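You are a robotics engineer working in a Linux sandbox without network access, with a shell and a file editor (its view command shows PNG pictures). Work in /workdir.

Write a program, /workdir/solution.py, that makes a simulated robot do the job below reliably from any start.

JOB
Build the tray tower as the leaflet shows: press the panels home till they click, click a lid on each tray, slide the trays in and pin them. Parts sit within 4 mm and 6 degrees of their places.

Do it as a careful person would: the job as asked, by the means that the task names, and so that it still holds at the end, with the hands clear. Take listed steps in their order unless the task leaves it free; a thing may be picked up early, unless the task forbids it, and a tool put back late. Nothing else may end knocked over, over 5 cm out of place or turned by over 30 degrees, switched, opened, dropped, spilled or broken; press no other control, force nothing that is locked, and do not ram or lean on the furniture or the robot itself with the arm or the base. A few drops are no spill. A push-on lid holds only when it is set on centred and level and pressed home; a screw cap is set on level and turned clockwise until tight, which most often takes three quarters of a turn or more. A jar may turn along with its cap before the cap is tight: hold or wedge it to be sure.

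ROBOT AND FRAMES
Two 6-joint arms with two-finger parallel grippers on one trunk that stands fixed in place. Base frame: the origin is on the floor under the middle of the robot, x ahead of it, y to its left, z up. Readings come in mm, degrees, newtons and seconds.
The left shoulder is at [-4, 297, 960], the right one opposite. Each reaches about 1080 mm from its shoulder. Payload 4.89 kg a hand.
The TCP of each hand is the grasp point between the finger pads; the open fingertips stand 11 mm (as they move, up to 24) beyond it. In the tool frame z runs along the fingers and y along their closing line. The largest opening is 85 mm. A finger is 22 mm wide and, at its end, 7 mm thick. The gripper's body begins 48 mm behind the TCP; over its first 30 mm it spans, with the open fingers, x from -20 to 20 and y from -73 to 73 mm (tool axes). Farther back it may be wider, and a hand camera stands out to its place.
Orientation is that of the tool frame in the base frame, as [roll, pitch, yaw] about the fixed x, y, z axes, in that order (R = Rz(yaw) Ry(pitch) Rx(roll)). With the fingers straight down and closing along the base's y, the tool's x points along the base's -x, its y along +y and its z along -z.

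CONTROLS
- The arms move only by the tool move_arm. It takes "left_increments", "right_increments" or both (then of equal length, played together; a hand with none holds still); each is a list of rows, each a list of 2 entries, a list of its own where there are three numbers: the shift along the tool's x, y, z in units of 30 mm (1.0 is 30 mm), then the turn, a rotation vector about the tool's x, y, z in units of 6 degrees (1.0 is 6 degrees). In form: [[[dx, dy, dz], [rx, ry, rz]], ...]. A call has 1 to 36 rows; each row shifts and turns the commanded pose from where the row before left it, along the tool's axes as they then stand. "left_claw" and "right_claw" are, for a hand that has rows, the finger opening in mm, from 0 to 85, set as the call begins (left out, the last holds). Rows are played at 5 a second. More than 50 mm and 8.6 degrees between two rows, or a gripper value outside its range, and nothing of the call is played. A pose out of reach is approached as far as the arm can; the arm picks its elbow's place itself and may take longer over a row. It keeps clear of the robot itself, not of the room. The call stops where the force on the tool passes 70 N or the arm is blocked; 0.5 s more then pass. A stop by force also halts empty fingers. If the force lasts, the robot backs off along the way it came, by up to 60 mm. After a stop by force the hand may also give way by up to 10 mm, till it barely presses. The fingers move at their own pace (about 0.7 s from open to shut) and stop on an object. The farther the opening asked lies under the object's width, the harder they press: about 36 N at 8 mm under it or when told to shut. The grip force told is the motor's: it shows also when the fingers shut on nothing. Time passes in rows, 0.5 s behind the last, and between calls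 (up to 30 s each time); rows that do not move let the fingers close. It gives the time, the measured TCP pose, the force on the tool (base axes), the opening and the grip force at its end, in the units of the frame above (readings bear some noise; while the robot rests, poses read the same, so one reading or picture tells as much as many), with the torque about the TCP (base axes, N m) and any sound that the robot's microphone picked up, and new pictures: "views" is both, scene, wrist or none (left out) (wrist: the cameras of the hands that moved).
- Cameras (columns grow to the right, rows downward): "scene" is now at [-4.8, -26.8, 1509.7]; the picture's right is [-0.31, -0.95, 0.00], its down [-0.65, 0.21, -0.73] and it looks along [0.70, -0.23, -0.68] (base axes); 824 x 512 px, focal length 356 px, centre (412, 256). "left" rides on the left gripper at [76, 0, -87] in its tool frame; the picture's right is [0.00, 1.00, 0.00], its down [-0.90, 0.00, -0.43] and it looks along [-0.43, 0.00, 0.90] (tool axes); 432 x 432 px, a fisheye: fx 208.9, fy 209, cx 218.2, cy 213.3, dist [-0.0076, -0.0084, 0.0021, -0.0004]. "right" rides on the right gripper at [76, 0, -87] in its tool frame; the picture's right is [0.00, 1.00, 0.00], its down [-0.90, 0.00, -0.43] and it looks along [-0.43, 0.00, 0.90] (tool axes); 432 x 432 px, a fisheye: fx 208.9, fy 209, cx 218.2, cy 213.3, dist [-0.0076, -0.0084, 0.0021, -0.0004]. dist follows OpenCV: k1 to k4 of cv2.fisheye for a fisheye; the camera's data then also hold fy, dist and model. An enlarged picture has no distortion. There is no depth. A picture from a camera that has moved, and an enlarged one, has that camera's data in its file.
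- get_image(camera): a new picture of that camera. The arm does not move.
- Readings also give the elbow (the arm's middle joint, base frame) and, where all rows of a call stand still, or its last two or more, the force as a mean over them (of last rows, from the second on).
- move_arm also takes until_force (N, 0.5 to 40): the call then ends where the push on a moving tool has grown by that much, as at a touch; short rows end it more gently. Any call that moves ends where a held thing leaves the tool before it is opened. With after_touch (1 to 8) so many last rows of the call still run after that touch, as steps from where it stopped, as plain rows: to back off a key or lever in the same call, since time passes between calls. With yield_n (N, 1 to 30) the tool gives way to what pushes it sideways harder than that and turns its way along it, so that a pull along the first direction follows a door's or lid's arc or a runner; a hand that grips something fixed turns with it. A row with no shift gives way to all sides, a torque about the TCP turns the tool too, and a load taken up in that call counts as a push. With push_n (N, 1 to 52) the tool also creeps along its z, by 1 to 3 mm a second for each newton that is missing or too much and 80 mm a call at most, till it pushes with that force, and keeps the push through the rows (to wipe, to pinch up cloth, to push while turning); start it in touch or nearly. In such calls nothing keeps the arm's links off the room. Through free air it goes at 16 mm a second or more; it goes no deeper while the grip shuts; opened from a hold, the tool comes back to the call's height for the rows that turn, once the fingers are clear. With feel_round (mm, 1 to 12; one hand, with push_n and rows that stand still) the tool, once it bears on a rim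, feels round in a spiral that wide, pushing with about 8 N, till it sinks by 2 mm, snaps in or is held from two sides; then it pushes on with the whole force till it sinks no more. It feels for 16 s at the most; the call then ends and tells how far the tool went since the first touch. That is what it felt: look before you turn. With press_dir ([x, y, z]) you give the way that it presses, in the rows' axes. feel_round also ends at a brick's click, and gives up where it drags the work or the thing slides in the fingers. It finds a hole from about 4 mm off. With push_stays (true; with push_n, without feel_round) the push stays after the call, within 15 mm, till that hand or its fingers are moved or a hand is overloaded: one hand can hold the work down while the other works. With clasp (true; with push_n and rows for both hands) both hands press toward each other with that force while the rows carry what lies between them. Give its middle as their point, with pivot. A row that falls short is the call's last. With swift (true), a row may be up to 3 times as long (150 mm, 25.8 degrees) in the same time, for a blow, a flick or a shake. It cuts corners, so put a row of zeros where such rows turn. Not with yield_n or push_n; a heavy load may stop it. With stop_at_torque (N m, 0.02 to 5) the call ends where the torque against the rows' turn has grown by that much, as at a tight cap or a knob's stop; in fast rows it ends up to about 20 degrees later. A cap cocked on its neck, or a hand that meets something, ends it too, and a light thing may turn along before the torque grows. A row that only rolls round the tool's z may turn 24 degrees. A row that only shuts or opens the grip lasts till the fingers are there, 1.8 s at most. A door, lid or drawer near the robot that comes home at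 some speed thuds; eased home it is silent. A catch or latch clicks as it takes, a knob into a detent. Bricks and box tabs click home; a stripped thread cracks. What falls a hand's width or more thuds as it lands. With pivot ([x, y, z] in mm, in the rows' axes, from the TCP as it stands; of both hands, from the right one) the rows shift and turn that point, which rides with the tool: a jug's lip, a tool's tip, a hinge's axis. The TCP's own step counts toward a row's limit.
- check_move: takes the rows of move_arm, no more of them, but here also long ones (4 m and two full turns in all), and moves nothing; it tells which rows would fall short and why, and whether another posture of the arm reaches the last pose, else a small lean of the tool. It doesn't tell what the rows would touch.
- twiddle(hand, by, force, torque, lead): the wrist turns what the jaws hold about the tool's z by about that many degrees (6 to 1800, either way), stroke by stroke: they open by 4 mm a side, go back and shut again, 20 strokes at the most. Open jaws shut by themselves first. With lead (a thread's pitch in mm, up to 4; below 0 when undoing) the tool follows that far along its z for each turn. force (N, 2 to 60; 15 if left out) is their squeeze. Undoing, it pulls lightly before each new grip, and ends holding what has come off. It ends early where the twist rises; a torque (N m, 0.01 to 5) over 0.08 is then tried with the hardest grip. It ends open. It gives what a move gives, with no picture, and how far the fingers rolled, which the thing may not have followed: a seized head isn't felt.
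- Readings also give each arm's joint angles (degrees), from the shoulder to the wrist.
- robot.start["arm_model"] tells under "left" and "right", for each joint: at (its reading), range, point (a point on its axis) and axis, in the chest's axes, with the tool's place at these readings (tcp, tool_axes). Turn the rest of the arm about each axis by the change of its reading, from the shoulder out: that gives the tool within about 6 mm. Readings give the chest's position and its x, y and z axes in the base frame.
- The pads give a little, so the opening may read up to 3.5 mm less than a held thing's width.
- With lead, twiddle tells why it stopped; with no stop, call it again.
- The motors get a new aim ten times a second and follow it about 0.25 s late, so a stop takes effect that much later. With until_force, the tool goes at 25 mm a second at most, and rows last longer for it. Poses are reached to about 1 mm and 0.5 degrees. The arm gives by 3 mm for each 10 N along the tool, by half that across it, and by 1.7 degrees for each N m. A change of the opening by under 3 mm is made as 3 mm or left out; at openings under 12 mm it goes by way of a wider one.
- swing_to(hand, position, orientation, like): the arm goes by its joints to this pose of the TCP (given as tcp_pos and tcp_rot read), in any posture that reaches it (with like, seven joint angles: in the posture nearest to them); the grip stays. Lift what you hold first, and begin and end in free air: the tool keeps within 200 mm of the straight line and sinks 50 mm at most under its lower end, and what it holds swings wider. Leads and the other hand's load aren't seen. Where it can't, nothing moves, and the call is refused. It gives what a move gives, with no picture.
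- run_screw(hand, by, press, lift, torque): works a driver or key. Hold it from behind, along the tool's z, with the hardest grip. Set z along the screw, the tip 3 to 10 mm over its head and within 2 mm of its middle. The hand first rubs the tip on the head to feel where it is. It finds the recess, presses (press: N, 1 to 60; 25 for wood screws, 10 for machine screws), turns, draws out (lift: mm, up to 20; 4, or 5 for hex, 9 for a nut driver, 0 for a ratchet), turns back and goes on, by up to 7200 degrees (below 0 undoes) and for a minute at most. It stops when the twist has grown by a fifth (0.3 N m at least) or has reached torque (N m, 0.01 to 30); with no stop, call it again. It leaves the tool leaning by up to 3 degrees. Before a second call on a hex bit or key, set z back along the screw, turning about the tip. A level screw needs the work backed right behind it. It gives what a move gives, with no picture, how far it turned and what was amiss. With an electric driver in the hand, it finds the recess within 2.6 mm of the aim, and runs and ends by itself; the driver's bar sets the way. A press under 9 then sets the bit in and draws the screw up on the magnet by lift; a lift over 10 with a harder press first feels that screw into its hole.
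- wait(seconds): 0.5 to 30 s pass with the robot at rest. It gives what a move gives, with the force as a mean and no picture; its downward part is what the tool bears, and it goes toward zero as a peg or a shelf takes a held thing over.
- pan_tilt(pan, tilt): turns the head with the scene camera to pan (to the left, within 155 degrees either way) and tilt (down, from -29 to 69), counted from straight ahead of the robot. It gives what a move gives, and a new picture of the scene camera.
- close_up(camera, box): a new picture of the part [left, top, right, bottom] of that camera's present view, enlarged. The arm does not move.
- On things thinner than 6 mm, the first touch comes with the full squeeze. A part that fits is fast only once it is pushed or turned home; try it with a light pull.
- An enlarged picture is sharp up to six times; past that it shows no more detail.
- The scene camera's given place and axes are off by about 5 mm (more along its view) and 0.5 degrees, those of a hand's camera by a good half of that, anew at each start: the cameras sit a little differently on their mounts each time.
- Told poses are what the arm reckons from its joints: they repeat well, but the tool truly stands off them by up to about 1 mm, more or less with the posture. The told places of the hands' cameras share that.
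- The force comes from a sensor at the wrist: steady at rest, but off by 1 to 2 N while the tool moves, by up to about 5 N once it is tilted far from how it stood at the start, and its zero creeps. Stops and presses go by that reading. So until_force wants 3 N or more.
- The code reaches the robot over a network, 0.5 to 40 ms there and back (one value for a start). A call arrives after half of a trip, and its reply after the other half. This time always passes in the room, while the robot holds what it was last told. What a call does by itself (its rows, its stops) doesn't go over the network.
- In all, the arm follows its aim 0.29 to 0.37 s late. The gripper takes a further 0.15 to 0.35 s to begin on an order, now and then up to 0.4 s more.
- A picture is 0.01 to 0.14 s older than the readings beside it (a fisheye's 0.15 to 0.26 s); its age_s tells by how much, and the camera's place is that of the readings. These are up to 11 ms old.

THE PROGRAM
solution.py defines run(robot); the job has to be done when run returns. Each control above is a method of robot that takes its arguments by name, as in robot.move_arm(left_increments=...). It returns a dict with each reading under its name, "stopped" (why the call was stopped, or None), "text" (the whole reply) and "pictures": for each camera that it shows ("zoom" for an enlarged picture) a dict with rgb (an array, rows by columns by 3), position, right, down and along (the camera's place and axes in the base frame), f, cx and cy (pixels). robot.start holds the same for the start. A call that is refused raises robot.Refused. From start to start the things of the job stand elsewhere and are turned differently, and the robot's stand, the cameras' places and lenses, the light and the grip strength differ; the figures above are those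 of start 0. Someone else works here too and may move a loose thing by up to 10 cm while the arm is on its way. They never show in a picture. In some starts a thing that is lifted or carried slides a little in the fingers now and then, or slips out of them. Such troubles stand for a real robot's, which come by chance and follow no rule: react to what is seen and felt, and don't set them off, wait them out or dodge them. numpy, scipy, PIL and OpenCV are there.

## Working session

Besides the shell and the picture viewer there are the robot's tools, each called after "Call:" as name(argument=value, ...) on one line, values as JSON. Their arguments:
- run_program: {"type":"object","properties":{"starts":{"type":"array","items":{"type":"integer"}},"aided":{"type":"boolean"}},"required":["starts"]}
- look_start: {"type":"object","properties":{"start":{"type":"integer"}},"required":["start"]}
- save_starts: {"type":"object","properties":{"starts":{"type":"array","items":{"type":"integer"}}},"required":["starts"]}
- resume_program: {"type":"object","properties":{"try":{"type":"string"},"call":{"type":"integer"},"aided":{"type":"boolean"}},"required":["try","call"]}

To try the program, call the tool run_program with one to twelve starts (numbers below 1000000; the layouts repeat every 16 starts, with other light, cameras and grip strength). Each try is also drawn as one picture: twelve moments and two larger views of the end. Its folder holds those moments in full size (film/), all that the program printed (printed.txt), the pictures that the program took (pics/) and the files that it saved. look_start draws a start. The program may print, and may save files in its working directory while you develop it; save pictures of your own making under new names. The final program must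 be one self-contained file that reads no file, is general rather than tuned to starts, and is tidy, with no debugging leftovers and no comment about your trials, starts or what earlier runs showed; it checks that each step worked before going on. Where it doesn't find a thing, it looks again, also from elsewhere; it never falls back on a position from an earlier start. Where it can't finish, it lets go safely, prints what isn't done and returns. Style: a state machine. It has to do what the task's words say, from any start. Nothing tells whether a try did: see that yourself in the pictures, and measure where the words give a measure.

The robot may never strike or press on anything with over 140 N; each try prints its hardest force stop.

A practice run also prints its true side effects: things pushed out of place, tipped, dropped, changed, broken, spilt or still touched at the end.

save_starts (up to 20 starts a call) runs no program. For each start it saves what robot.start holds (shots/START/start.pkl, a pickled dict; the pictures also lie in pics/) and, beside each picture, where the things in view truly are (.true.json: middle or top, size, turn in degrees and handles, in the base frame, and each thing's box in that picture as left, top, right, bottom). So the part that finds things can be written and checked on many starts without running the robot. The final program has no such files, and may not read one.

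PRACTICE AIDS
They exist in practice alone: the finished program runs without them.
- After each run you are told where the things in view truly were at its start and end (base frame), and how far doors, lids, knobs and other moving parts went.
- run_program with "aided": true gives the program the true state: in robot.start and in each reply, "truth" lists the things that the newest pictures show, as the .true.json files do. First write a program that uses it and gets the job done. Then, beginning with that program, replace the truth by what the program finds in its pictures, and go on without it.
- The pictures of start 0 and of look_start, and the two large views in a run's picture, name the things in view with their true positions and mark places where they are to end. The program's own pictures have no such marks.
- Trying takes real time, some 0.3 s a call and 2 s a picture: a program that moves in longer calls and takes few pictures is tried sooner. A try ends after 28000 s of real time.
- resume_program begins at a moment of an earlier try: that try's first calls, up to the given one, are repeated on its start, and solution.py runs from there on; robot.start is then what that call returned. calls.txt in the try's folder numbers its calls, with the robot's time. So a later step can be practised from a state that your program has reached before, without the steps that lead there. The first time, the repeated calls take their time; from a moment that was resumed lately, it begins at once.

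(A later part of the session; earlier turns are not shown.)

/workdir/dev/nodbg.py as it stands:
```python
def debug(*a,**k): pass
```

```bash
cd /workdir; cat build.sh; wc -l src/*.py; cat src/a_geometry.py src/b_parts.py
```

```text
#!/bin/bash
# build.sh [extra files]: concatenates src/*.py (+ extras) into solution.py
cd /workdir; cat src/*.py "$@" > solution.py; cat src/*.py dev/nodbg.py > dev/S.py
   156 src/a_geometry.py
   241 src/b_parts.py
   201 src/c_vision.py
    86 src/d_arm.py
   287 src/e_survey.py
   411 src/f_motion.py
   375 src/g_plan.py
   288 src/h_eyes.py
   431 src/i_builder.py
  2476 total
"""Builds the tray tower: back, sides, top, four lidded trays and the locking pin.

Lengths are in mm, angles in degrees, forces in N. A pose is a 4 x 4 matrix.
"""
import copy
import itertools
import time
from collections import Counter, namedtuple
from contextlib import contextmanager, suppress
from enum import Enum, auto
from functools import lru_cache

import cv2
import numpy as np
from scipy.optimize import least_squares
from scipy.spatial.distance import cdist
from scipy.spatial.transform import Rotation

# ---------------------------------------------------------------- geometry

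EYE = np.eye(4)
AXES = np.eye(3)


def pose(rotation=AXES, position=(0, 0, 0)):
    matrix = np.eye(4)
    matrix[:3, :3] = rotation
    matrix[:3, 3] = position
    return matrix


def shift(x=0.0, y=0.0, z=0.0):
    return pose(position=(x, y, z))


def turn(axis, degrees):
    c, s = np.cos(np.radians(degrees)), np.sin(np.radians(degrees))
    i, j = {"x": (1, 2), "y": (2, 0), "z": (0, 1)}[axis]
    matrix = np.eye(4)
    matrix[i, i] = matrix[j, j] = c
    matrix[j, i], matrix[i, j] = s, -s
    return matrix


inv = np.linalg.inv


def squared(matrix):
    """The same pose, rid of rounding errors."""
    return pose(Rotation.from_matrix(matrix[:3, :3]).as_matrix(), matrix[:3, 3])


def apply(matrix, points):
    return np.asarray(points, float) @ matrix[:3, :3].T + matrix[:3, 3]


def from_twist(twist):
    """The pose for three shifts and a rotation vector."""
    return pose(Rotation.from_rotvec(twist[3:], degrees=True).as_matrix(), twist[:3])


def to_twist(matrix):
    return np.r_[matrix[:3, 3], Rotation.from_matrix(matrix[:3, :3]).as_rotvec(degrees=True)]


def difference(a, b):
    """The distance and the angle between two poses."""
    twist = to_twist(inv(a) @ b)
    return np.linalg.norm(twist[:3]), np.linalg.norm(twist[3:])


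def heading(matrix):
    return np.degrees(np.arctan2(matrix[1, 0], matrix[0, 0]))


def slant(matrix):
    """How far a part's z axis is from the vertical."""
    return np.degrees(np.arccos(np.clip(matrix[2, 2], -1, 1)))


def flat(x, y, z, yaw):
    return shift(x, y, z) @ turn("z", yaw)


def wrap(degrees):
    return (degrees + 180) % 360 - 180


def unit(vectors):
    vectors = np.asarray(vectors, float)
    return vectors / np.maximum(np.linalg.norm(vectors, axis=-1, keepdims=True), 1e-9)


def dot(a, b):
    return np.einsum("...i,...i", a, b)


def pointing(yaw, lean=0.0):
    """A tool turned so that its camera trails the heading yaw and its fingers lean ahead."""
    return turn("z", yaw) @ turn("y", 180 - lean)


class Box:
    def __init__(self, xs, ys, zs, frame=EYE):
        limits = np.sort(np.array([xs, ys, zs], float), axis=1)
        self.half = (limits[:, 1] - limits[:, 0]) / 2
        self.frame = frame @ pose(position=limits.mean(axis=1))

    def placed(self, frame, grow=0.0):
        box = copy.copy(self)
        box.half, box.frame = self.half + grow, frame @ self.frame
        return box

    def wire(self, spacing):
        """Points along the twelve edges."""
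        ticks = [np.linspace(-1, 1, max(2, int(np.ceil(2 * h / spacing)) + 1)) for h in self.half]
        grid = np.array(list(itertools.product(*ticks)))
        return apply(self.frame, grid[(np.abs(grid) == 1).sum(axis=1) >= 2] * self.half)


class Boxes:
    """Several boxes, stacked so that they can be tested all at once."""

    def __init__(self, boxes):
        boxes = list(boxes)
        frames = np.array([box.frame for box in boxes]).reshape(-1, 4, 4)
        self.axes, self.centres = frames[:, :3, :3], frames[:, :3, 3]
        self.halves = np.array([box.half for box in boxes]).reshape(-1, 3)
        self.extents = (np.abs(self.axes) @ self.halves[..., None])[..., 0]

    def near(self, groups, reach):
        """The pairs of a group of points and a box that may come within reach of each other."""
        columns = groups.transpose(0, 2, 1)
        low, high = columns.min(axis=2, initial=np.inf) - reach, columns.max(axis=2, initial=-np.inf) + reach
        return np.nonzero(np.all((self.centres - self.extents < high[:, None])
                                 & (self.centres + self.extents > low[:, None]), axis=2))

    def clearance(self, groups, radii=0.0, reach=30.0):
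        """For each group of points, the gap from balls round them to the nearest box, up to reach."""
        group, box = self.near(groups, reach + np.max(radii))
        local = self.axes[box].transpose(0, 2, 1) @ (groups[group] - self.centres[box, None]).transpose(0, 2, 1)
        over = np.abs(local) - self.halves[box, :, None]
        gaps = np.sqrt(np.sum(np.maximum(over, 0) ** 2, axis=1)) + np.minimum(over.max(axis=1), 0) - radii
        least = np.full(len(groups), reach)
        np.minimum.at(least, group, gaps.min(axis=1, initial=reach))
        return least

    def crossed(self, starts, ends):
        """Which of the straight lines run through any of the boxes."""
        hit = np.zeros(starts.shape[:-1], bool)
        for i in self.near(np.vstack([starts.reshape(-1, 3), ends.reshape(-1, 3)])[None], 0)[1]:
            start, way = (starts - self.centres[i]) @ self.axes[i], (ends - starts) @ self.axes[i]
            way = np.where(np.abs(way) < 1e-9, 1e-9, way)
            middle, half = -start / way, self.halves[i] / np.abs(way)
            hit |= np.maximum((middle - half).max(axis=-1), 0) < np.minimum((middle + half).min(axis=-1), 1)
        return hit


# ---------------------------------------------------------------- the parts

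UP = AXES[2]
TINTS = {  # weights on the contrasts in R, G and B that tell a part from what lies round it; the stronger of them counts
    "white": [(0.0, 0.3, 0.7)], "wood": [(0.5, 0.6, -0.1)], "black": [(-0.4, -0.3, -0.3)],
    "grey": [(-2.0, 0.0, 2.0), (-0.2, -0.2, -0.2)], "steel": [(0.0, 0.3, 0.7), (-0.4, -0.3, -0.3)],
    "teal": [(-1.0, 0.7, 0.3)], "purple": [(0.3, -1.2, 0.9)], "green": [(-0.8, 1.1, -0.3)],
    "yellow": [(0.5, 0.5, -1.0)], "red": [(1.0, -0.7, -0.3)], "blue": [(-0.8, 0.0, 0.8)],
    "brown": [(2.0, 0.0, -2.0), (-0.4, -0.3, -0.3)],
}


class Shape:
    """A part's solid boxes, and points on those of its edges that show in pictures."""

    def __init__(self):
        self.boxes = []
        self.coloured = []
        self.rows = []

    def solid(self, box, tint=None):
        self.boxes.append(box)
        if tint:
            self.coloured.append((box, tint))

    def point(self, place, tangent, face_a, face_b, tint, outline_only=False, bulge=0.0):
        self.rows.append(np.r_[place, unit(tangent), face_a, face_b, TINTS[tint][0], TINTS[tint][-1],
                               outline_only, bulge])

    def edge(self, start, end, face_a, face_b, tint, outline_only=False, bulge=0.0, spacing=2.5):
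        start, end = np.array(start, float), np.array(end, float)
        count = max(2, int(np.linalg.norm(end - start) / spacing))
        for share in (np.arange(count) + 0.5) / count:
            self.point(start + share * (end - start), end - start, face_a, face_b, tint, outline_only, bulge)

    def rectangle(self, xs, ys, z, tint, trim=0.7, face=UP, sense=1, **options):
        """The rim of a level face; sense -1 makes it the rim of a hole."""
        for side in (0, 1):
            out = (2 * side - 1) * sense
            self.edge((xs[side], ys[0] + trim, z), (xs[side], ys[1] - trim, z), face, (out, 0, 0), tint, **options)
            self.edge((xs[0] + trim, ys[side], z), (xs[1] - trim, ys[side], z), face, (0, out, 0), tint, **options)

    def block(self, xs, ys, zs, tint, radius=0.0, outline_only=False):
        """A solid box whose upright corners may be rounded."""
        self.solid(Box(xs, ys, zs), tint)
        self.rectangle(xs, ys, zs[1], tint, radius + 0.7, outline_only=outline_only)
        if tint != "wood":   # shaded wood looks like the table
            self.rectangle(xs, ys, zs[0], tint, radius + 0.7, face=-UP, outline_only=True)
        if not radius:
            for i, j in itertools.product((0, 1), repeat=2):
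                self.edge((xs[i], ys[j], zs[0] + 0.7), (xs[i], ys[j], zs[1] - 0.7),
                          (2 * i - 1, 0, 0), (0, 2 * j - 1, 0), tint, outline_only)

    def circle(self, centre, radius, tint, face=UP, sense=1, painted=False, count=16, **options):
        for angle in np.linspace(0, 2 * np.pi, count, endpoint=False):
            out = np.array([np.cos(angle), np.sin(angle), 0])
            side = 0.01 * out - face if painted else sense * out
            self.point(np.array(centre) + radius * out, np.cross(UP, out), face, side, tint, **options)

    def rod(self, radius, zs, tint, spacing):
        """An upright cylinder. Its outline lies wherever its side turns away from the camera."""
        self.solid(Box(around(0, 0.7 * radius), around(0, 0.7 * radius), zs), tint)
        for bulge in (radius, -radius):
            self.edge((0, 0, zs[0] + 2), (0, 0, zs[1] - 2), UP, UP, tint, bulge=bulge, spacing=spacing)

    def done(self):
        table = np.array(self.rows)
        self.points, self.tangents, self.face_a, self.face_b = np.split(table[:, :12], 4, axis=1)
        self.tints = table[:, 12:18].reshape(-1, 2, 3)
        self.outline_only, self.bulge = table[:, 18] > 0, table[:, 19]
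        self.wire = np.vstack([box.wire(max(12, box.half.max() / 10)) for box in self.boxes])
        self.middle = (self.wire.min(axis=0) + self.wire.max(axis=0)) / 2
        return self


def around(middle, half):
    return middle - half, middle + half


BASE_HEIGHT = 18.0
PANEL_HEIGHT = 132.0     # between the shoulders
FOOT_TAB = 11.5
HEAD_TAB = 7.5
PANEL_X = 31.0
PIN_Y = -52.0
TRAY_HOLE_Y = -62.5
TRAY_HEIGHT = 14.0
LID_LIP = 3.8
LID_PLATE = 6.0
LID_HEIGHT = 14.5
TOP_PLATE = 8.0
TOP_HEIGHT = 28.0
RAILS = (4.0, 36.0, 68.0, 100.0)   # their upper faces, over the base
PIN_LENGTH = 140.0
PIN_HEAD = 16.0
TABLE_HEIGHT = 740.0
TABLE_SIZE = (790.0, 833.0)   # front to back, wall to left edge


def base_shape():
    """Origin under its middle; the trays enter from -y, the purple side stands at +x."""
    shape = Shape()
    shape.block((-60, 60), (-80, 80), (0, BASE_HEIGHT), "white", radius=10)
    for xs, ys in ((around(0, 20.4), around(58.5, 3.4)), (around(PANEL_X, 3.4), around(10, 30.4)),
                   (around(-PANEL_X, 3.4), around(-15, 12.4)), (around(-PANEL_X, 3.4), around(35, 12.4))):
        shape.rectangle(xs, ys, BASE_HEIGHT - 0.8, "white", sense=-1)
    shape.circle((47, 10, BASE_HEIGHT), 5, "purple", painted=True)
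    shape.circle((-47, 10, BASE_HEIGHT), 5, "teal", painted=True)
    return shape.done()


def panel_shape(half_width, tint, tabs, rail_side, fallen=False):
    """Origin in the middle of the lower shoulder; x runs through the panel. A fallen one shows its tabs and rails."""
    shape = Shape()
    shape.block((-3, 3), (-half_width, half_width), (0, PANEL_HEIGHT), tint, outline_only=fallen)
    for ys, zs in [((-15, 15), (PANEL_HEIGHT, PANEL_HEIGHT + HEAD_TAB))] + [(ys, (-FOOT_TAB, 0)) for ys in tabs]:
        if fallen:
            shape.block((-3, 3), ys, zs, tint, outline_only=True)
        else:
            shape.solid(Box((-3, 3), ys, zs))
    for side in (1, -1):   # a held panel is seen edge on, where only the edges across it tell how it sits
        for y, z, half, face in ((half_width, 0, 2.2, -UP), (half_width, PANEL_HEIGHT, 2.2, UP),
                                 (15, PANEL_HEIGHT, 2, UP), (13, PANEL_HEIGHT + HEAD_TAB, 0.6, UP)):
            shape.edge((-half, side * y, z), (half, side * y, z), face, (0, side, 0), tint, fallen, spacing=half / 4)
    for rail in RAILS if rail_side else ():
        shape.block(sorted((3 * rail_side, 8 * rail_side)), (-half_width, half_width), (rail - 4, rail), tint,
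                    outline_only=True)
        for z, face in ((rail, UP), (rail - 4, -UP)) if fallen else ():
            shape.edge((8 * rail_side, 4 - half_width, z), (8 * rail_side, half_width - 4, z), face, face, tint,
                       spacing=5)
    return shape.done()


def top_shape():
    """Origin on its underside, midway between the side slots."""
    shape = Shape()
    shape.block((-41.7, 41.7), (-44.8, 53.8), (0, TOP_PLATE), "white", radius=4)
    for xs, ys in ((around(0, 15.4), around(48.5, 3.4)), (around(PANEL_X, 3.4), around(0, 15.4)),
                   (around(-PANEL_X, 3.4), around(0, 15.4))):
        shape.rectangle(xs, ys, TOP_PLATE, "white", sense=-1)
    shape.solid(Box((-7, 7), (-22, 22), (TOP_PLATE, TOP_HEIGHT)))
    return shape.done()


def tray_shape(tint):
    """Origin under the middle of its body; the handle points to -y."""
    shape = Shape()
    shape.block((-27, 27), (-44, 44), (0, TRAY_HEIGHT), tint, radius=4, outline_only=True)
    shape.block((-13, 13), (-74, -44), (0, TRAY_HEIGHT), tint, outline_only=True)
    shape.edge((-12, -74, TRAY_HEIGHT), (12, -74, TRAY_HEIGHT), UP, (0, -1, 0), tint)
    shape.circle((0, TRAY_HOLE_Y, TRAY_HEIGHT - 2), 4.5, tint, sense=-1)
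    return shape.done()


def lid_shape():
    """Origin under its middle."""
    shape = Shape()
    shape.block((-27, 27), (-44, 44), (LID_LIP, LID_PLATE), "white", radius=4, outline_only=True)
    shape.solid(Box((-24, 24), (-41, 41), (0, LID_LIP)))
    shape.solid(Box((-6, 6), (-18, 18), (LID_PLATE, LID_HEIGHT)))
    for end in (1, -1):   # what shows of it between the fingers that hold its tray
        for y, half in ((44, 11), (18, 4)):
            shape.edge((-half, end * y, LID_PLATE), (half, end * y, LID_PLATE), UP, (0, end, 0), "white", spacing=half / 3)
    return shape.done()


def rack_shape():
    shape = Shape()
    shape.block((-110, 110), (-55, 55), (0, 18), "wood", radius=6)
    return shape.done()


def pin_block_shape():
    shape = Shape()
    shape.block((-30, 30), (-30, 30), (0, 45), "wood", radius=5)
    return shape.done()


def pin_shape():
    """Origin at its tip."""
    shape = Shape()
    shape.rod(3, (0, PIN_LENGTH - PIN_HEAD), "steel", spacing=5)
    shape.rod(9, (PIN_LENGTH - PIN_HEAD, PIN_LENGTH), "black", spacing=1.5)
    shape.circle((0, 0, 0.5), 2.5, "steel", face=-UP, count=32, outline_only=True)
    shape.circle((0, 0, PIN_LENGTH - PIN_HEAD), 9, "black", face=-UP, count=24, outline_only=True)
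    shape.circle((0, 0, PIN_LENGTH - 1), 8.5, "black", count=24, outline_only=True)
    return shape.done()


def leaflet_shape():
    """Origin in the middle of its foot; it leans back toward +x."""
    shape = Shape()
    board = turn("y", -60.5)
    shape.solid(Box((0, 301), (-210, 210), (-6, 0), board))
    shape.coloured += [(Box((4, 40), (-210, 210), (0, 2)), "white"), (Box((-30, -4), (-210, 210), (0, 2)), "brown"),
                       (Box((-4, 24), (-290, -226), (0, 2)), "brown")]
    shape.solid(Box((0, 160), (-210, 210), (0, 4)))
    corners = apply(board, [(0, -210, 0), (301, -210, 0), (301, 210, 0), (0, 210, 0)])
    for start, end in zip(corners, np.roll(corners, -1, axis=0)):
        out = unit(np.cross(end - start, board[:3, 2]))
        shape.edge(start, end, board[:3, 2], 0.01 * out - board[:3, 2], "white", spacing=8)
    return shape.done()


def table_shape():
    """Origin on its top, at the front corner by the wall; x runs to the back, y to the left."""
    shape = Shape()
    depth, width = TABLE_SIZE
    shape.solid(Box((0, depth), (0, width), (-25, -1)))
    shape.edge((0, 0, 0), (depth, 0, 0), UP, (0, -0.01, -1), "brown", spacing=8)
    shape.edge((0, width, 0), (depth, width, 0), UP, (0, 0.01, -1), "brown", spacing=8)
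    shape.edge((0, 0, 0), (0, width, 0), UP, (-0.01, 0, -1), "white", spacing=8)
    return shape.done()


TRAYS = ("green", "yellow", "red", "blue")   # from the bottom up, as in the leaflet
PANEL_BUILDS = {"back": (34, "grey", [(-20, 20)], 0), "purple": (45, "purple", [(-30, 30)], -1),
                "teal": (45, "teal", [(-37, -13), (13, 37)], 1)}
PANELS = tuple(PANEL_BUILDS)
SHAPES = {
    "base": base_shape(), "top": top_shape(), "lid": lid_shape(), "rack": rack_shape(),
    "block": pin_block_shape(), "pin": pin_shape(), "leaflet": leaflet_shape(), "table": table_shape(),
    **{kind: panel_shape(*build) for kind, build in PANEL_BUILDS.items()},
    **{colour: tray_shape(colour) for colour in TRAYS},
}
FALLEN_SHAPES = SHAPES | {kind: panel_shape(*build, fallen=True) for kind, build in PANEL_BUILDS.items()}
NEARLY_SYMMETRIC = {"top": shift(y=9) @ turn("z", 180), "base": turn("z", 180)}
LOOSE = PANELS + TRAYS + ("top", "lid", "pin")
HOLDERS = {**dict.fromkeys(PANELS, "rack"), "pin": "block"}
IN_HOLDER = {"back": flat(0, 0, 18, 90), "purple": shift(85, 0, 18), "teal": shift(-85, 0, 18), "pin": shift(z=5)}
ON_TRAY = shift(z=TRAY_HEIGHT - LID_LIP)
IN_TOWER = {
    "back": flat(0, 58.5, BASE_HEIGHT, 90),
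    "purple": flat(PANEL_X, 10, BASE_HEIGHT, 0),
    "teal": flat(-PANEL_X, 10, BASE_HEIGHT, 0),
    "top": shift(0, 10, BASE_HEIGHT + PANEL_HEIGHT),
    "pin": shift(0, PIN_Y, BASE_HEIGHT + RAILS[-1] + TRAY_HEIGHT + PIN_HEAD - PIN_LENGTH),
    **{colour: shift(0, PIN_Y - TRAY_HOLE_Y, BASE_HEIGHT + rail) for colour, rail in zip(TRAYS, RAILS)},
}
```

```bash
cd /workdir; cat src/g_plan.py
```

```text
# ---------------------------------------------------------------- choosing grasps and places

class State(Enum):
    SURVEY = auto()
    SEARCH = auto()
    PLAN = auto()
    PICK = auto()
    CARRY = auto()
    PRESS = auto()
    SLIDE = auto()
    THREAD = auto()
    LAY = auto()
    RELEASE = auto()
    CHECK = auto()
    RECOVER = auto()
    FINISH = auto()
    DONE = auto()


HOVER = 55.0        # the height over a grasp from which the hand looks, and to which it lifts
AMPLE = 14.0        # more room than this makes a move no better
LEANS = (0, 10, -10, 20, -20, 30, -30, 40, -40)
TRAY_ENTRY = -100.0
TRAY_WAY_OUT = (0, -30, 35)
LONGEST_SEARCH = 45.0   # seconds spent on looking for a free spot
FACING = -90.0      # on the table, the heading of a tray or the tower whose front is toward the robot

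Grasp = namedtuple("Grasp", "tool lean width opening cost askew pinch", defaults=(False, (0, 0, 10)))
Move = namedtuple("Move", "thing seat hand grasp")


def grasps_at(spot, yaws, width, opening, cost=0.0, leans=LEANS, askew=False):
    """Tool poses in a part's frame that pinch it at the spot, with the pads' lowest corner at the spot's height."""
    def tool(yaw, lean):
        tips = shift(np.clip(0.24 * lean, -7, 7), 0, 11 * abs(np.sin(np.radians(lean))))
        return shift(*spot) @ turn("z", yaw) @ tips @ pointing(0, lean) @ shift(z=-fingertip(width))

    return [Grasp(tool(yaw, lean), lean, width, opening, cost + max(0.1 * lean, -0.15 * lean), askew)
            for yaw in yaws for lean in leans]


def knob_grasps(height, width, length):
    """Pinches of an oblong knob. Those askew may turn the part; they only serve to fetch it from a corner."""
    spot = (0, 0, height)
    return (grasps_at(spot, ACROSS, width, width + 17) + grasps_at(spot, LENGTHWISE, length, length + 17, 2)
            + grasps_at(spot, (70, 110, -70, -110), width, width + 26, 9, LEANS[3:], askew=True)
            + grasps_at(spot, (20, 160, -20, -160), length, length + 17, 11, LEANS[3:], askew=True))


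def lying_grasps(width, depth, align, height, angles, cost=0.0):
    """Pinches across the y of a part that lies on either side, with the fingers at the angles to its z.

    The pads reach depth under its middle. Of the heights at which they meet it, align picks the one that is height.
    """
    pad = gripper_boxes(width)[0].wire(0.25) * (1, 0, 1)
    grasps = []
    for side, roll, angle in itertools.product((0, 180), (0, 180), angles):
        tool = pointing(0, -angle) @ turn("z", roll)
        tool = shift(x=-depth - apply(tool, pad)[:, 0].min()) @ tool
        meeting = pad[apply(tool, pad)[:, 0] < depth + 0.6]
        tool = turn("z", side) @ shift(z=height - align(apply(tool, meeting)[:, 2])) @ tool
        grasps.append(Grasp(tool, angle, width, min(width + 14, OPEN), cost + 3 * (not roll), False, meeting.mean(axis=0)))
    return grasps


def tab_grasps(foot_width):
    """Pinches of a lying panel's tabs, close to its shoulders."""
    return (lying_grasps(30, 2.4, np.min, PANEL_HEIGHT + 0.6, (30, 37, 45), 6)
            + lying_grasps(30, 2.4, np.min, PANEL_HEIGHT + 0.6, (90, 105), 5)
            + lying_grasps(foot_width, 2.4, np.max, -0.8, (75, 90, 135, 145), 4))


ACROSS, LENGTHWISE = (90, -90), (0, 180)
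GRASPS = {
    **dict.fromkeys(PANELS, grasps_at((0, 0, PANEL_HEIGHT - 22), ACROSS, 6, 24, 0, (0, 10, 20, 30, 40))
                    + grasps_at((0, 0, PANEL_HEIGHT - 22), ACROSS, 6, 24, 4, (-10, -20, -30, -40))),
    "top": knob_grasps(TOP_PLATE + 3, 14, 44),
    "lid": knob_grasps(LID_PLATE + 1.3, 12, 36),
    "pin": grasps_at((0, 0, PIN_LENGTH - PIN_HEAD + 2), range(0, 360, 30), 18, 38),
}
LYING_GRASPS = {
    "back": [grasp for height in (105, 70, 35) for grasp in lying_grasps(68, 2.4, np.mean, height, (35, 45, 55, 90))]
            + tab_grasps(40),
    "purple": tab_grasps(60),
    "teal": tab_grasps(74),
    "pin": lying_grasps(18, 6, np.mean, PIN_LENGTH - PIN_HEAD / 2, (35, 45, 55, 90))
           + [grasp for height in (90, 50) for grasp in lying_grasps(6, 3.5, np.mean, height, (45, 90), 4)],
}
TRAY_GRASPS = (grasps_at((0, -65, 2), ACROSS, 26, 40, 1, LEANS + (15, 25, 35))
               + grasps_at((0, 0, 3), ACROSS, 54, 68) + grasps_at((0, 25, 3), ACROSS, 54, 68, 1))
OPEN_TRAY_GRASPS = (grasps_at((0, -57.5, 4.5), LENGTHWISE, 33, 48, 2) + grasps_at((0, 42.5, 4.5), LENGTHWISE, 3, 20, 6)
                    + grasps_at((25.5, 0, 4.5), ACROSS, 3, 20, 6) + grasps_at((-25.5, 0, 4.5), ACROSS, 3, 20, 6))


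def grasps_of(thing):
    """The ways to hold a part. A closed tray can be lifted by its lid, and the base by its top or else by a panel."""
    handles = ([child for child in thing.children if child.kind in ("lid", "top")]
               or [child for child in thing.children if child.fitted])
    riders = [grasp._replace(tool=child.offset @ grasp.tool, cost=grasp.cost + 1)
              for child in handles for grasp in GRASPS[child.kind] if not grasp.askew]
    if thing.kind in TRAYS:
        return TRAY_GRASPS + (riders or OPEN_TRAY_GRASPS)
    if thing.fallen:
        return [grasp for grasp in GRASPS[thing.kind] + LYING_GRASPS.get(thing.kind, [])
                if (thing.place @ grasp.tool)[2, 2] < -0.45]
    return GRASPS.get(thing.kind, riders)


def in_tower(thing):
    return thing.kind in TRAYS and isinstance(thing.parent, Thing)


def approach(thing, grasp):
    """The shift from which a hand comes to a thing: from above, but from the front to a tray in the tower."""
    if thing.fallen:
        return -HOVER * (thing.place @ grasp.tool)[:3, 2]
    return thing.parent.place[:3, :3] @ TRAY_WAY_OUT if in_tower(thing) else HOVER * UP


def lift(thing):
    """The shift that takes a thing clear of what it rests in."""
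    if in_tower(thing):
        return thing.parent.place[:3, :3] @ (0, TRAY_ENTRY - 12, 2)
    return HOVER * (thing.place[:3, 2] if slant(thing.place) < 30 else UP)


def resting(thing):
    """How a part rests on a level plane: upright, but a panel or the pin on the side that is now its lower one."""
    if thing.kind not in HOLDERS:
        return EYE
    lying = turn("y", -90 if thing.place[2, 0] > 0 else 90) @ shift(*-thing.shape.middle)
    return shift(z=-apply(lying, thing.shape.wire)[:, 2].min()) @ lying


class Seat:
    """Where a part is to go: a pose on its parent (None: on the table), and the shifts that lead there."""

    def __init__(self, parent, offset, lead_in, action, way_out=(0, 0, HOVER)):
        self.parent, self.offset, self.lead_in, self.action, self.way_out = parent, offset, lead_in, action, way_out

    @property
    def frame(self):
        return EYE if self.parent is None else self.parent.place

    def place(self, off=(0, 0, 0)):
        return self.frame @ shift(*off) @ self.offset


def table_seat(place):
    return Seat(None, place, [(0, 0, 35)], State.LAY)


def lid_seats(tray):
    return [Seat(tray, ON_TRAY @ turn("z", yaw), [(0, 0, 45), (0, 0, 9)], State.PRESS) for yaw in (0, 180)]


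def holder_seats(holder, kind):
    yaws, lead_in = (range(0, 360, 30), (70, 47)) if kind == "pin" else ((0, 180), (45, 17))
    return [Seat(holder, IN_HOLDER[kind] @ turn("z", yaw), [(0, 0, z) for z in lead_in], State.LAY) for yaw in yaws]


def tower_seats(base, kind):
    offset = IN_TOWER[kind]
    if kind in TRAYS:
        return [Seat(base, offset, [(0, TRAY_ENTRY - 12, 45), (0, TRAY_ENTRY, 7)], State.SLIDE, TRAY_WAY_OUT)]
    if kind == "pin":
        return [Seat(base, offset @ turn("z", yaw), [(0, 0, 140)], State.THREAD, (0, -10, HOVER))
                for yaw in range(0, 360, 30)]
    if kind == "top":
        return [Seat(base, offset, [(0, 0, 45), (0, 0, 13)], State.PRESS)]
    if kind == "back":
        return [Seat(base, offset, [(0, 0, 45), (0, 0, 17)], State.PRESS)]
    return [Seat(base, offset, [(0, -16, 45), (0, -3, 17)], State.PRESS)]


class Planner:
    """Chooses the next part to move, the hand, the grasp and the seat."""

    def __init__(self, room, parts, hands):
        self.room, self.parts, self.hands = room, parts, hands
        self.base = parts["base"]
        self.favourite = None
        self.failures = Counter()
        self.seat_margins = {}   # those worked out for the move that is being chosen

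    def note_failure(self, move):
        self.failures[move.thing, move.hand, move.grasp.tool.tobytes()] += 1

    def forget_failure(self, move):
        self.failures[move.thing, move.hand, move.grasp.tool.tobytes()] -= 1

    def bed(self, thing):
        """The things that a fallen one may rest on, so that the hand has to come close to them."""
        return [other for other in self.room.things if thing.fallen and not other.root.doubt]

    def pick_margin(self, hand, thing, grasp):
        tools = [shift(*way) @ thing.place @ grasp.tool for way in np.linspace(0, approach(thing, grasp), 4)]
        return self.room.margin(hand, tools, grasp.opening, ignore=[thing], beside=self.bed(thing) + thing.root.family())

    def seat_margin(self, hand, thing, grasp, seat):
        stops = list(seat.lead_in) + [np.array(seat.lead_in[-1]) / 2, (0, 0, 0)]
        beside = seat.parent.root.family() if seat.parent else self.bed(thing)
        margin = self.room.margin(hand, [seat.place(off) @ grasp.tool for off in stops], grasp.width,
                                  (thing, inv(grasp.tool)), beside=beside)
        if margin < 0:
            return margin
        leaving = [seat.place(off) @ grasp.tool for off in ((0, 0, 0), seat.way_out)]
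        return min(margin, self.room.margin(hand, leaving, grasp.width + 10, ignore=thing.family(), beside=beside))

    def known_seat_margin(self, hand, thing, grasp, seat):
        scene = tuple(other.offset.tobytes() for other in self.room.standing() if other is not thing)
        key = hand, thing, grasp.tool.tobytes(), seat.offset.tobytes(), scene
        if key not in self.seat_margins:
            self.seat_margins[key] = self.seat_margin(hand, thing, grasp, seat)
        return self.seat_margins[key]

    def holds(self, thing, action, steepest=90):
        """Each hand and grasp with its cost, the cheapest first. Pressing is best done upright."""
        options = [(grasp.cost + 0.004 * grasp.lean ** 2 * (action is State.PRESS) + 3 * (hand is not self.favourite)
                    + 2 * (not hand.calibrated) + 4 * self.failures[thing, hand, grasp.tool.tobytes()], hand, grasp)
                   for hand in self.hands for grasp in grasps_of(thing)
                   if action is not State.PRESS or (abs(grasp.lean) <= steepest and not grasp.askew)]
        return sorted(options, key=lambda option: option[0])

    def has_way(self, move):
        thing, seat, hand, grasp = move
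        over, before = shift(*lift(thing)) @ thing.place @ grasp.tool, seat.place(seat.lead_in[0]) @ grasp.tool
        return self.room.route(hand, over, before, grasp.width, (thing, inv(grasp.tool))) is not None

    def direct(self, things, seats, least, steepest=90):
        """The best move that takes one of the things straight to one of the seats, or None."""
        best, best_mark = None, -np.inf
        options = [hold + (thing,) for thing in things for hold in self.holds(thing, seats[0].action, steepest)]
        for cost, hand, grasp, thing in sorted(options, key=lambda option: option[0]):
            for seat in seats:
                needed = max(least, best_mark + cost + 0.01)
                if needed > AMPLE:
                    return best
                margin = min(self.known_seat_margin(hand, thing, grasp, seat), AMPLE)
                if margin >= needed:
                    margin = min(margin, self.pick_margin(hand, thing, grasp))
                    if margin >= needed and self.has_way(Move(thing, seat, hand, grasp)):
                        best, best_mark = Move(thing, seat, hand, grasp), margin - cost
        return best

    def can_seat(self, thing, seats, least, steepest=90):
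        """Whether some hand could put the thing into one of the seats, were it holding it."""
        return any(self.known_seat_margin(hand, thing, grasp, seat) >= least
                   for _, hand, grasp in self.holds(thing, seats[0].action, steepest) for seat in seats)

    def can_pick(self, things, least):
        return any(self.pick_margin(hand, thing, grasp) >= least
                   for thing in things for _, hand, grasp in self.holds(thing, State.LAY))

    def free_spots(self, thing, best_yaw):
        """Poses that keep clear of the table's edges and of all other things, the nearest first.

        They are on the table; but a part that lies flat may also go on top of the rack or the base.
        """
        table, lying = self.room.table.place, thing.kind in HOLDERS
        x, y, _ = apply(inv(table), thing.place[:3, 3])
        spacing, clearance = (20, 7) if lying or thing is self.base else (40, 16)
        steps = spacing * np.arange(-16, 17)
        spots = sorted(itertools.product(steps, steps, range(-180, 180, 30)),
                       key=lambda spot: np.hypot(*spot[:2]) + abs(spot[2]) * (not lying))
        others, attitude = self.room.boxes(thing.family()), resting(thing)
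        solids, centres = Boxes(others), np.array([[box.frame[:3, 3] for box in others]])
        decks = [deck.boxes()[0] for deck in (self.parts["rack"], self.base) if deck.known and thing.kind in PANELS]
        for dx, dy, yaw in spots:
            spot = table @ flat(x + dx, y + dy, 0, best_yaw + yaw)
            height = max([0] + [2 * deck.half[2] for deck in decks
                                if np.all(np.abs(apply(inv(deck.frame), spot[:3, 3])[:2]) < deck.half[:2] - 36)])
            spot = shift(z=height) @ spot @ attitude
            points = apply(inv(table) @ spot, thing.shape.wire)
            if points[:, :2].min() < 20 or points[:, 0].max() > 480 or points[:, 1].max() > TABLE_SIZE[1] - 20:
                continue
            own = Boxes(box.placed(spot) for box in thing.shape.boxes)
            if (solids.clearance(apply(shift(z=clearance * bool(height)) @ table, points)[None])[0] > clearance - 0.5
                    and own.clearance(centres)[0] > 1):
                yield spot

    def relocation(self, thing, least, suits):
        """A move to a free spot on the table at which suits() holds, or None."""
        holds = [(self.pick_margin(hand, thing, grasp), cost, hand, grasp)
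                 for cost, hand, grasp in self.holds(thing, State.LAY)]
        holds = sorted((hold for hold in holds if hold[0] >= least), key=lambda hold: hold[1] - min(hold[0], AMPLE))
        deadline = time.process_time() + LONGEST_SEARCH
        for place in itertools.islice(self.free_spots(thing, FACING), 800 if holds else 0):
            if time.process_time() > deadline:
                break
            seat = table_seat(place)
            move = next((Move(thing, seat, hand, grasp) for _, _, hand, grasp in holds[:10]
                         if self.seat_margin(hand, thing, grasp, seat) >= least + 2), None)
            if move:
                with thing.imagined(place):
                    good = suits()
                if good and self.has_way(move):
                    return move
        return None

    def stands_well(self, thing, least):
        """Whether a tray can go straight into the tower, or the tower can take all that is still out."""
        if thing.kind in TRAYS:
            return self.direct([thing], tower_seats(self.base, thing.kind), least) is not None
        return thing is not self.base or not self.parts["top"].fitted or all(
            self.can_seat(self.parts[name], tower_seats(self.base, name), least)
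            for name in TRAYS + ("pin",) if not self.parts[name].fitted)

    def clearings(self, things, least):
        """Moves that take a neighbour out of the way of the hand that is to pick up one of the things."""
        for other in self.room.standing():
            if other not in things and grasps_of(other):
                with other.imagined(shift(z=-TABLE_HEIGHT)):
                    helps = self.can_pick(things, least + 4)
                if helps:
                    yield self.relocation(other, least, lambda: self.can_pick(things, least + 4)
                                          and self.stands_well(other, least + 2))

    def options(self, things, seats, least):
        """Moves toward getting one of the things into one of the seats, the plainest first; None for each that fails."""
        host, roomy = seats[0].parent, least + 2
        if not self.stands_well(self.base, least):
            yield self.relocation(self.base, least, lambda: self.stands_well(self.base, least + 6))
        yield self.direct(things, seats, least, steepest=30 if least else 90)
        if not self.can_pick(things, least):
            yield from self.clearings(things, least)
        elif things[0].parent is not None:
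            yield self.relocation(host, least, lambda: self.direct(things, seats, roomy, steepest=20))
        elif self.can_seat(things[0], seats, roomy, steepest=20):
            for thing in things:
                yield self.relocation(thing, least, lambda: self.direct([thing], seats, roomy, steepest=20))
        else:
            if not self.can_pick([host], least):
                yield from self.clearings([host], least)
            yield self.relocation(host, least, lambda: self.can_seat(things[0], seats, least + 6, steepest=20)
                                  and self.stands_well(host, roomy))

    def homes(self, thing):
        """The seats in the holder that a part came from, if it has one."""
        holder = self.parts.get(HOLDERS.get(thing.kind))
        return holder_seats(holder, thing.kind) if holder and holder.known else []

    def rescues(self, thing, seats, least):
        """Moves that take a fallen thing to one of the seats, to its holder, or to where it lies better."""
        goals = [goal for goal in (seats, self.homes(thing)) if goal]
        for goal in goals:
            yield self.direct([thing], goal, least)
        if self.can_pick([thing], least):
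            yield self.relocation(thing, least, lambda: thing.kind not in HOLDERS
                                  or any(self.direct([thing], goal, least + 2) for goal in goals))
        else:
            yield from self.clearings([thing], least)

    def put_away(self, move):
        """A seat for the held thing that is no step forward: its holder, or a free spot on the table."""
        thing, _, hand, grasp = move
        grasp = grasp._replace(tool=inv(thing.offset))
        spots = self.free_spots(thing, heading(inv(self.room.table.place) @ thing.place))
        return next((seat for seat in itertools.chain(self.homes(thing), map(table_seat, itertools.islice(spots, 200)))
                     if self.seat_margin(hand, thing, grasp, seat) >= 0), None)

    def next_move(self, name):
        """The next move toward fitting the named part, or None if there is none."""
        part, self.seat_margins = self.parts[name], {}
        things, seats = [part], tower_seats(self.base, name)
        if name in TRAYS and not part.children:
            things, seats = [thing for thing in self.room.standing() if thing.kind == "lid"], lid_seats(part)
        ready = seats[0].parent.known and not seats[0].parent.fallen
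        searches = [self.rescues(thing, seats if ready and thing in things else [], least)
                    for thing in self.room.fallen() for least in (4, 0)]
        things = [thing for thing in things if thing.known and not thing.fallen]
        searches += [self.options(things, seats, least) for least in (4, 0) if ready and things]
        return next(filter(None, itertools.chain(*searches)), None)
```

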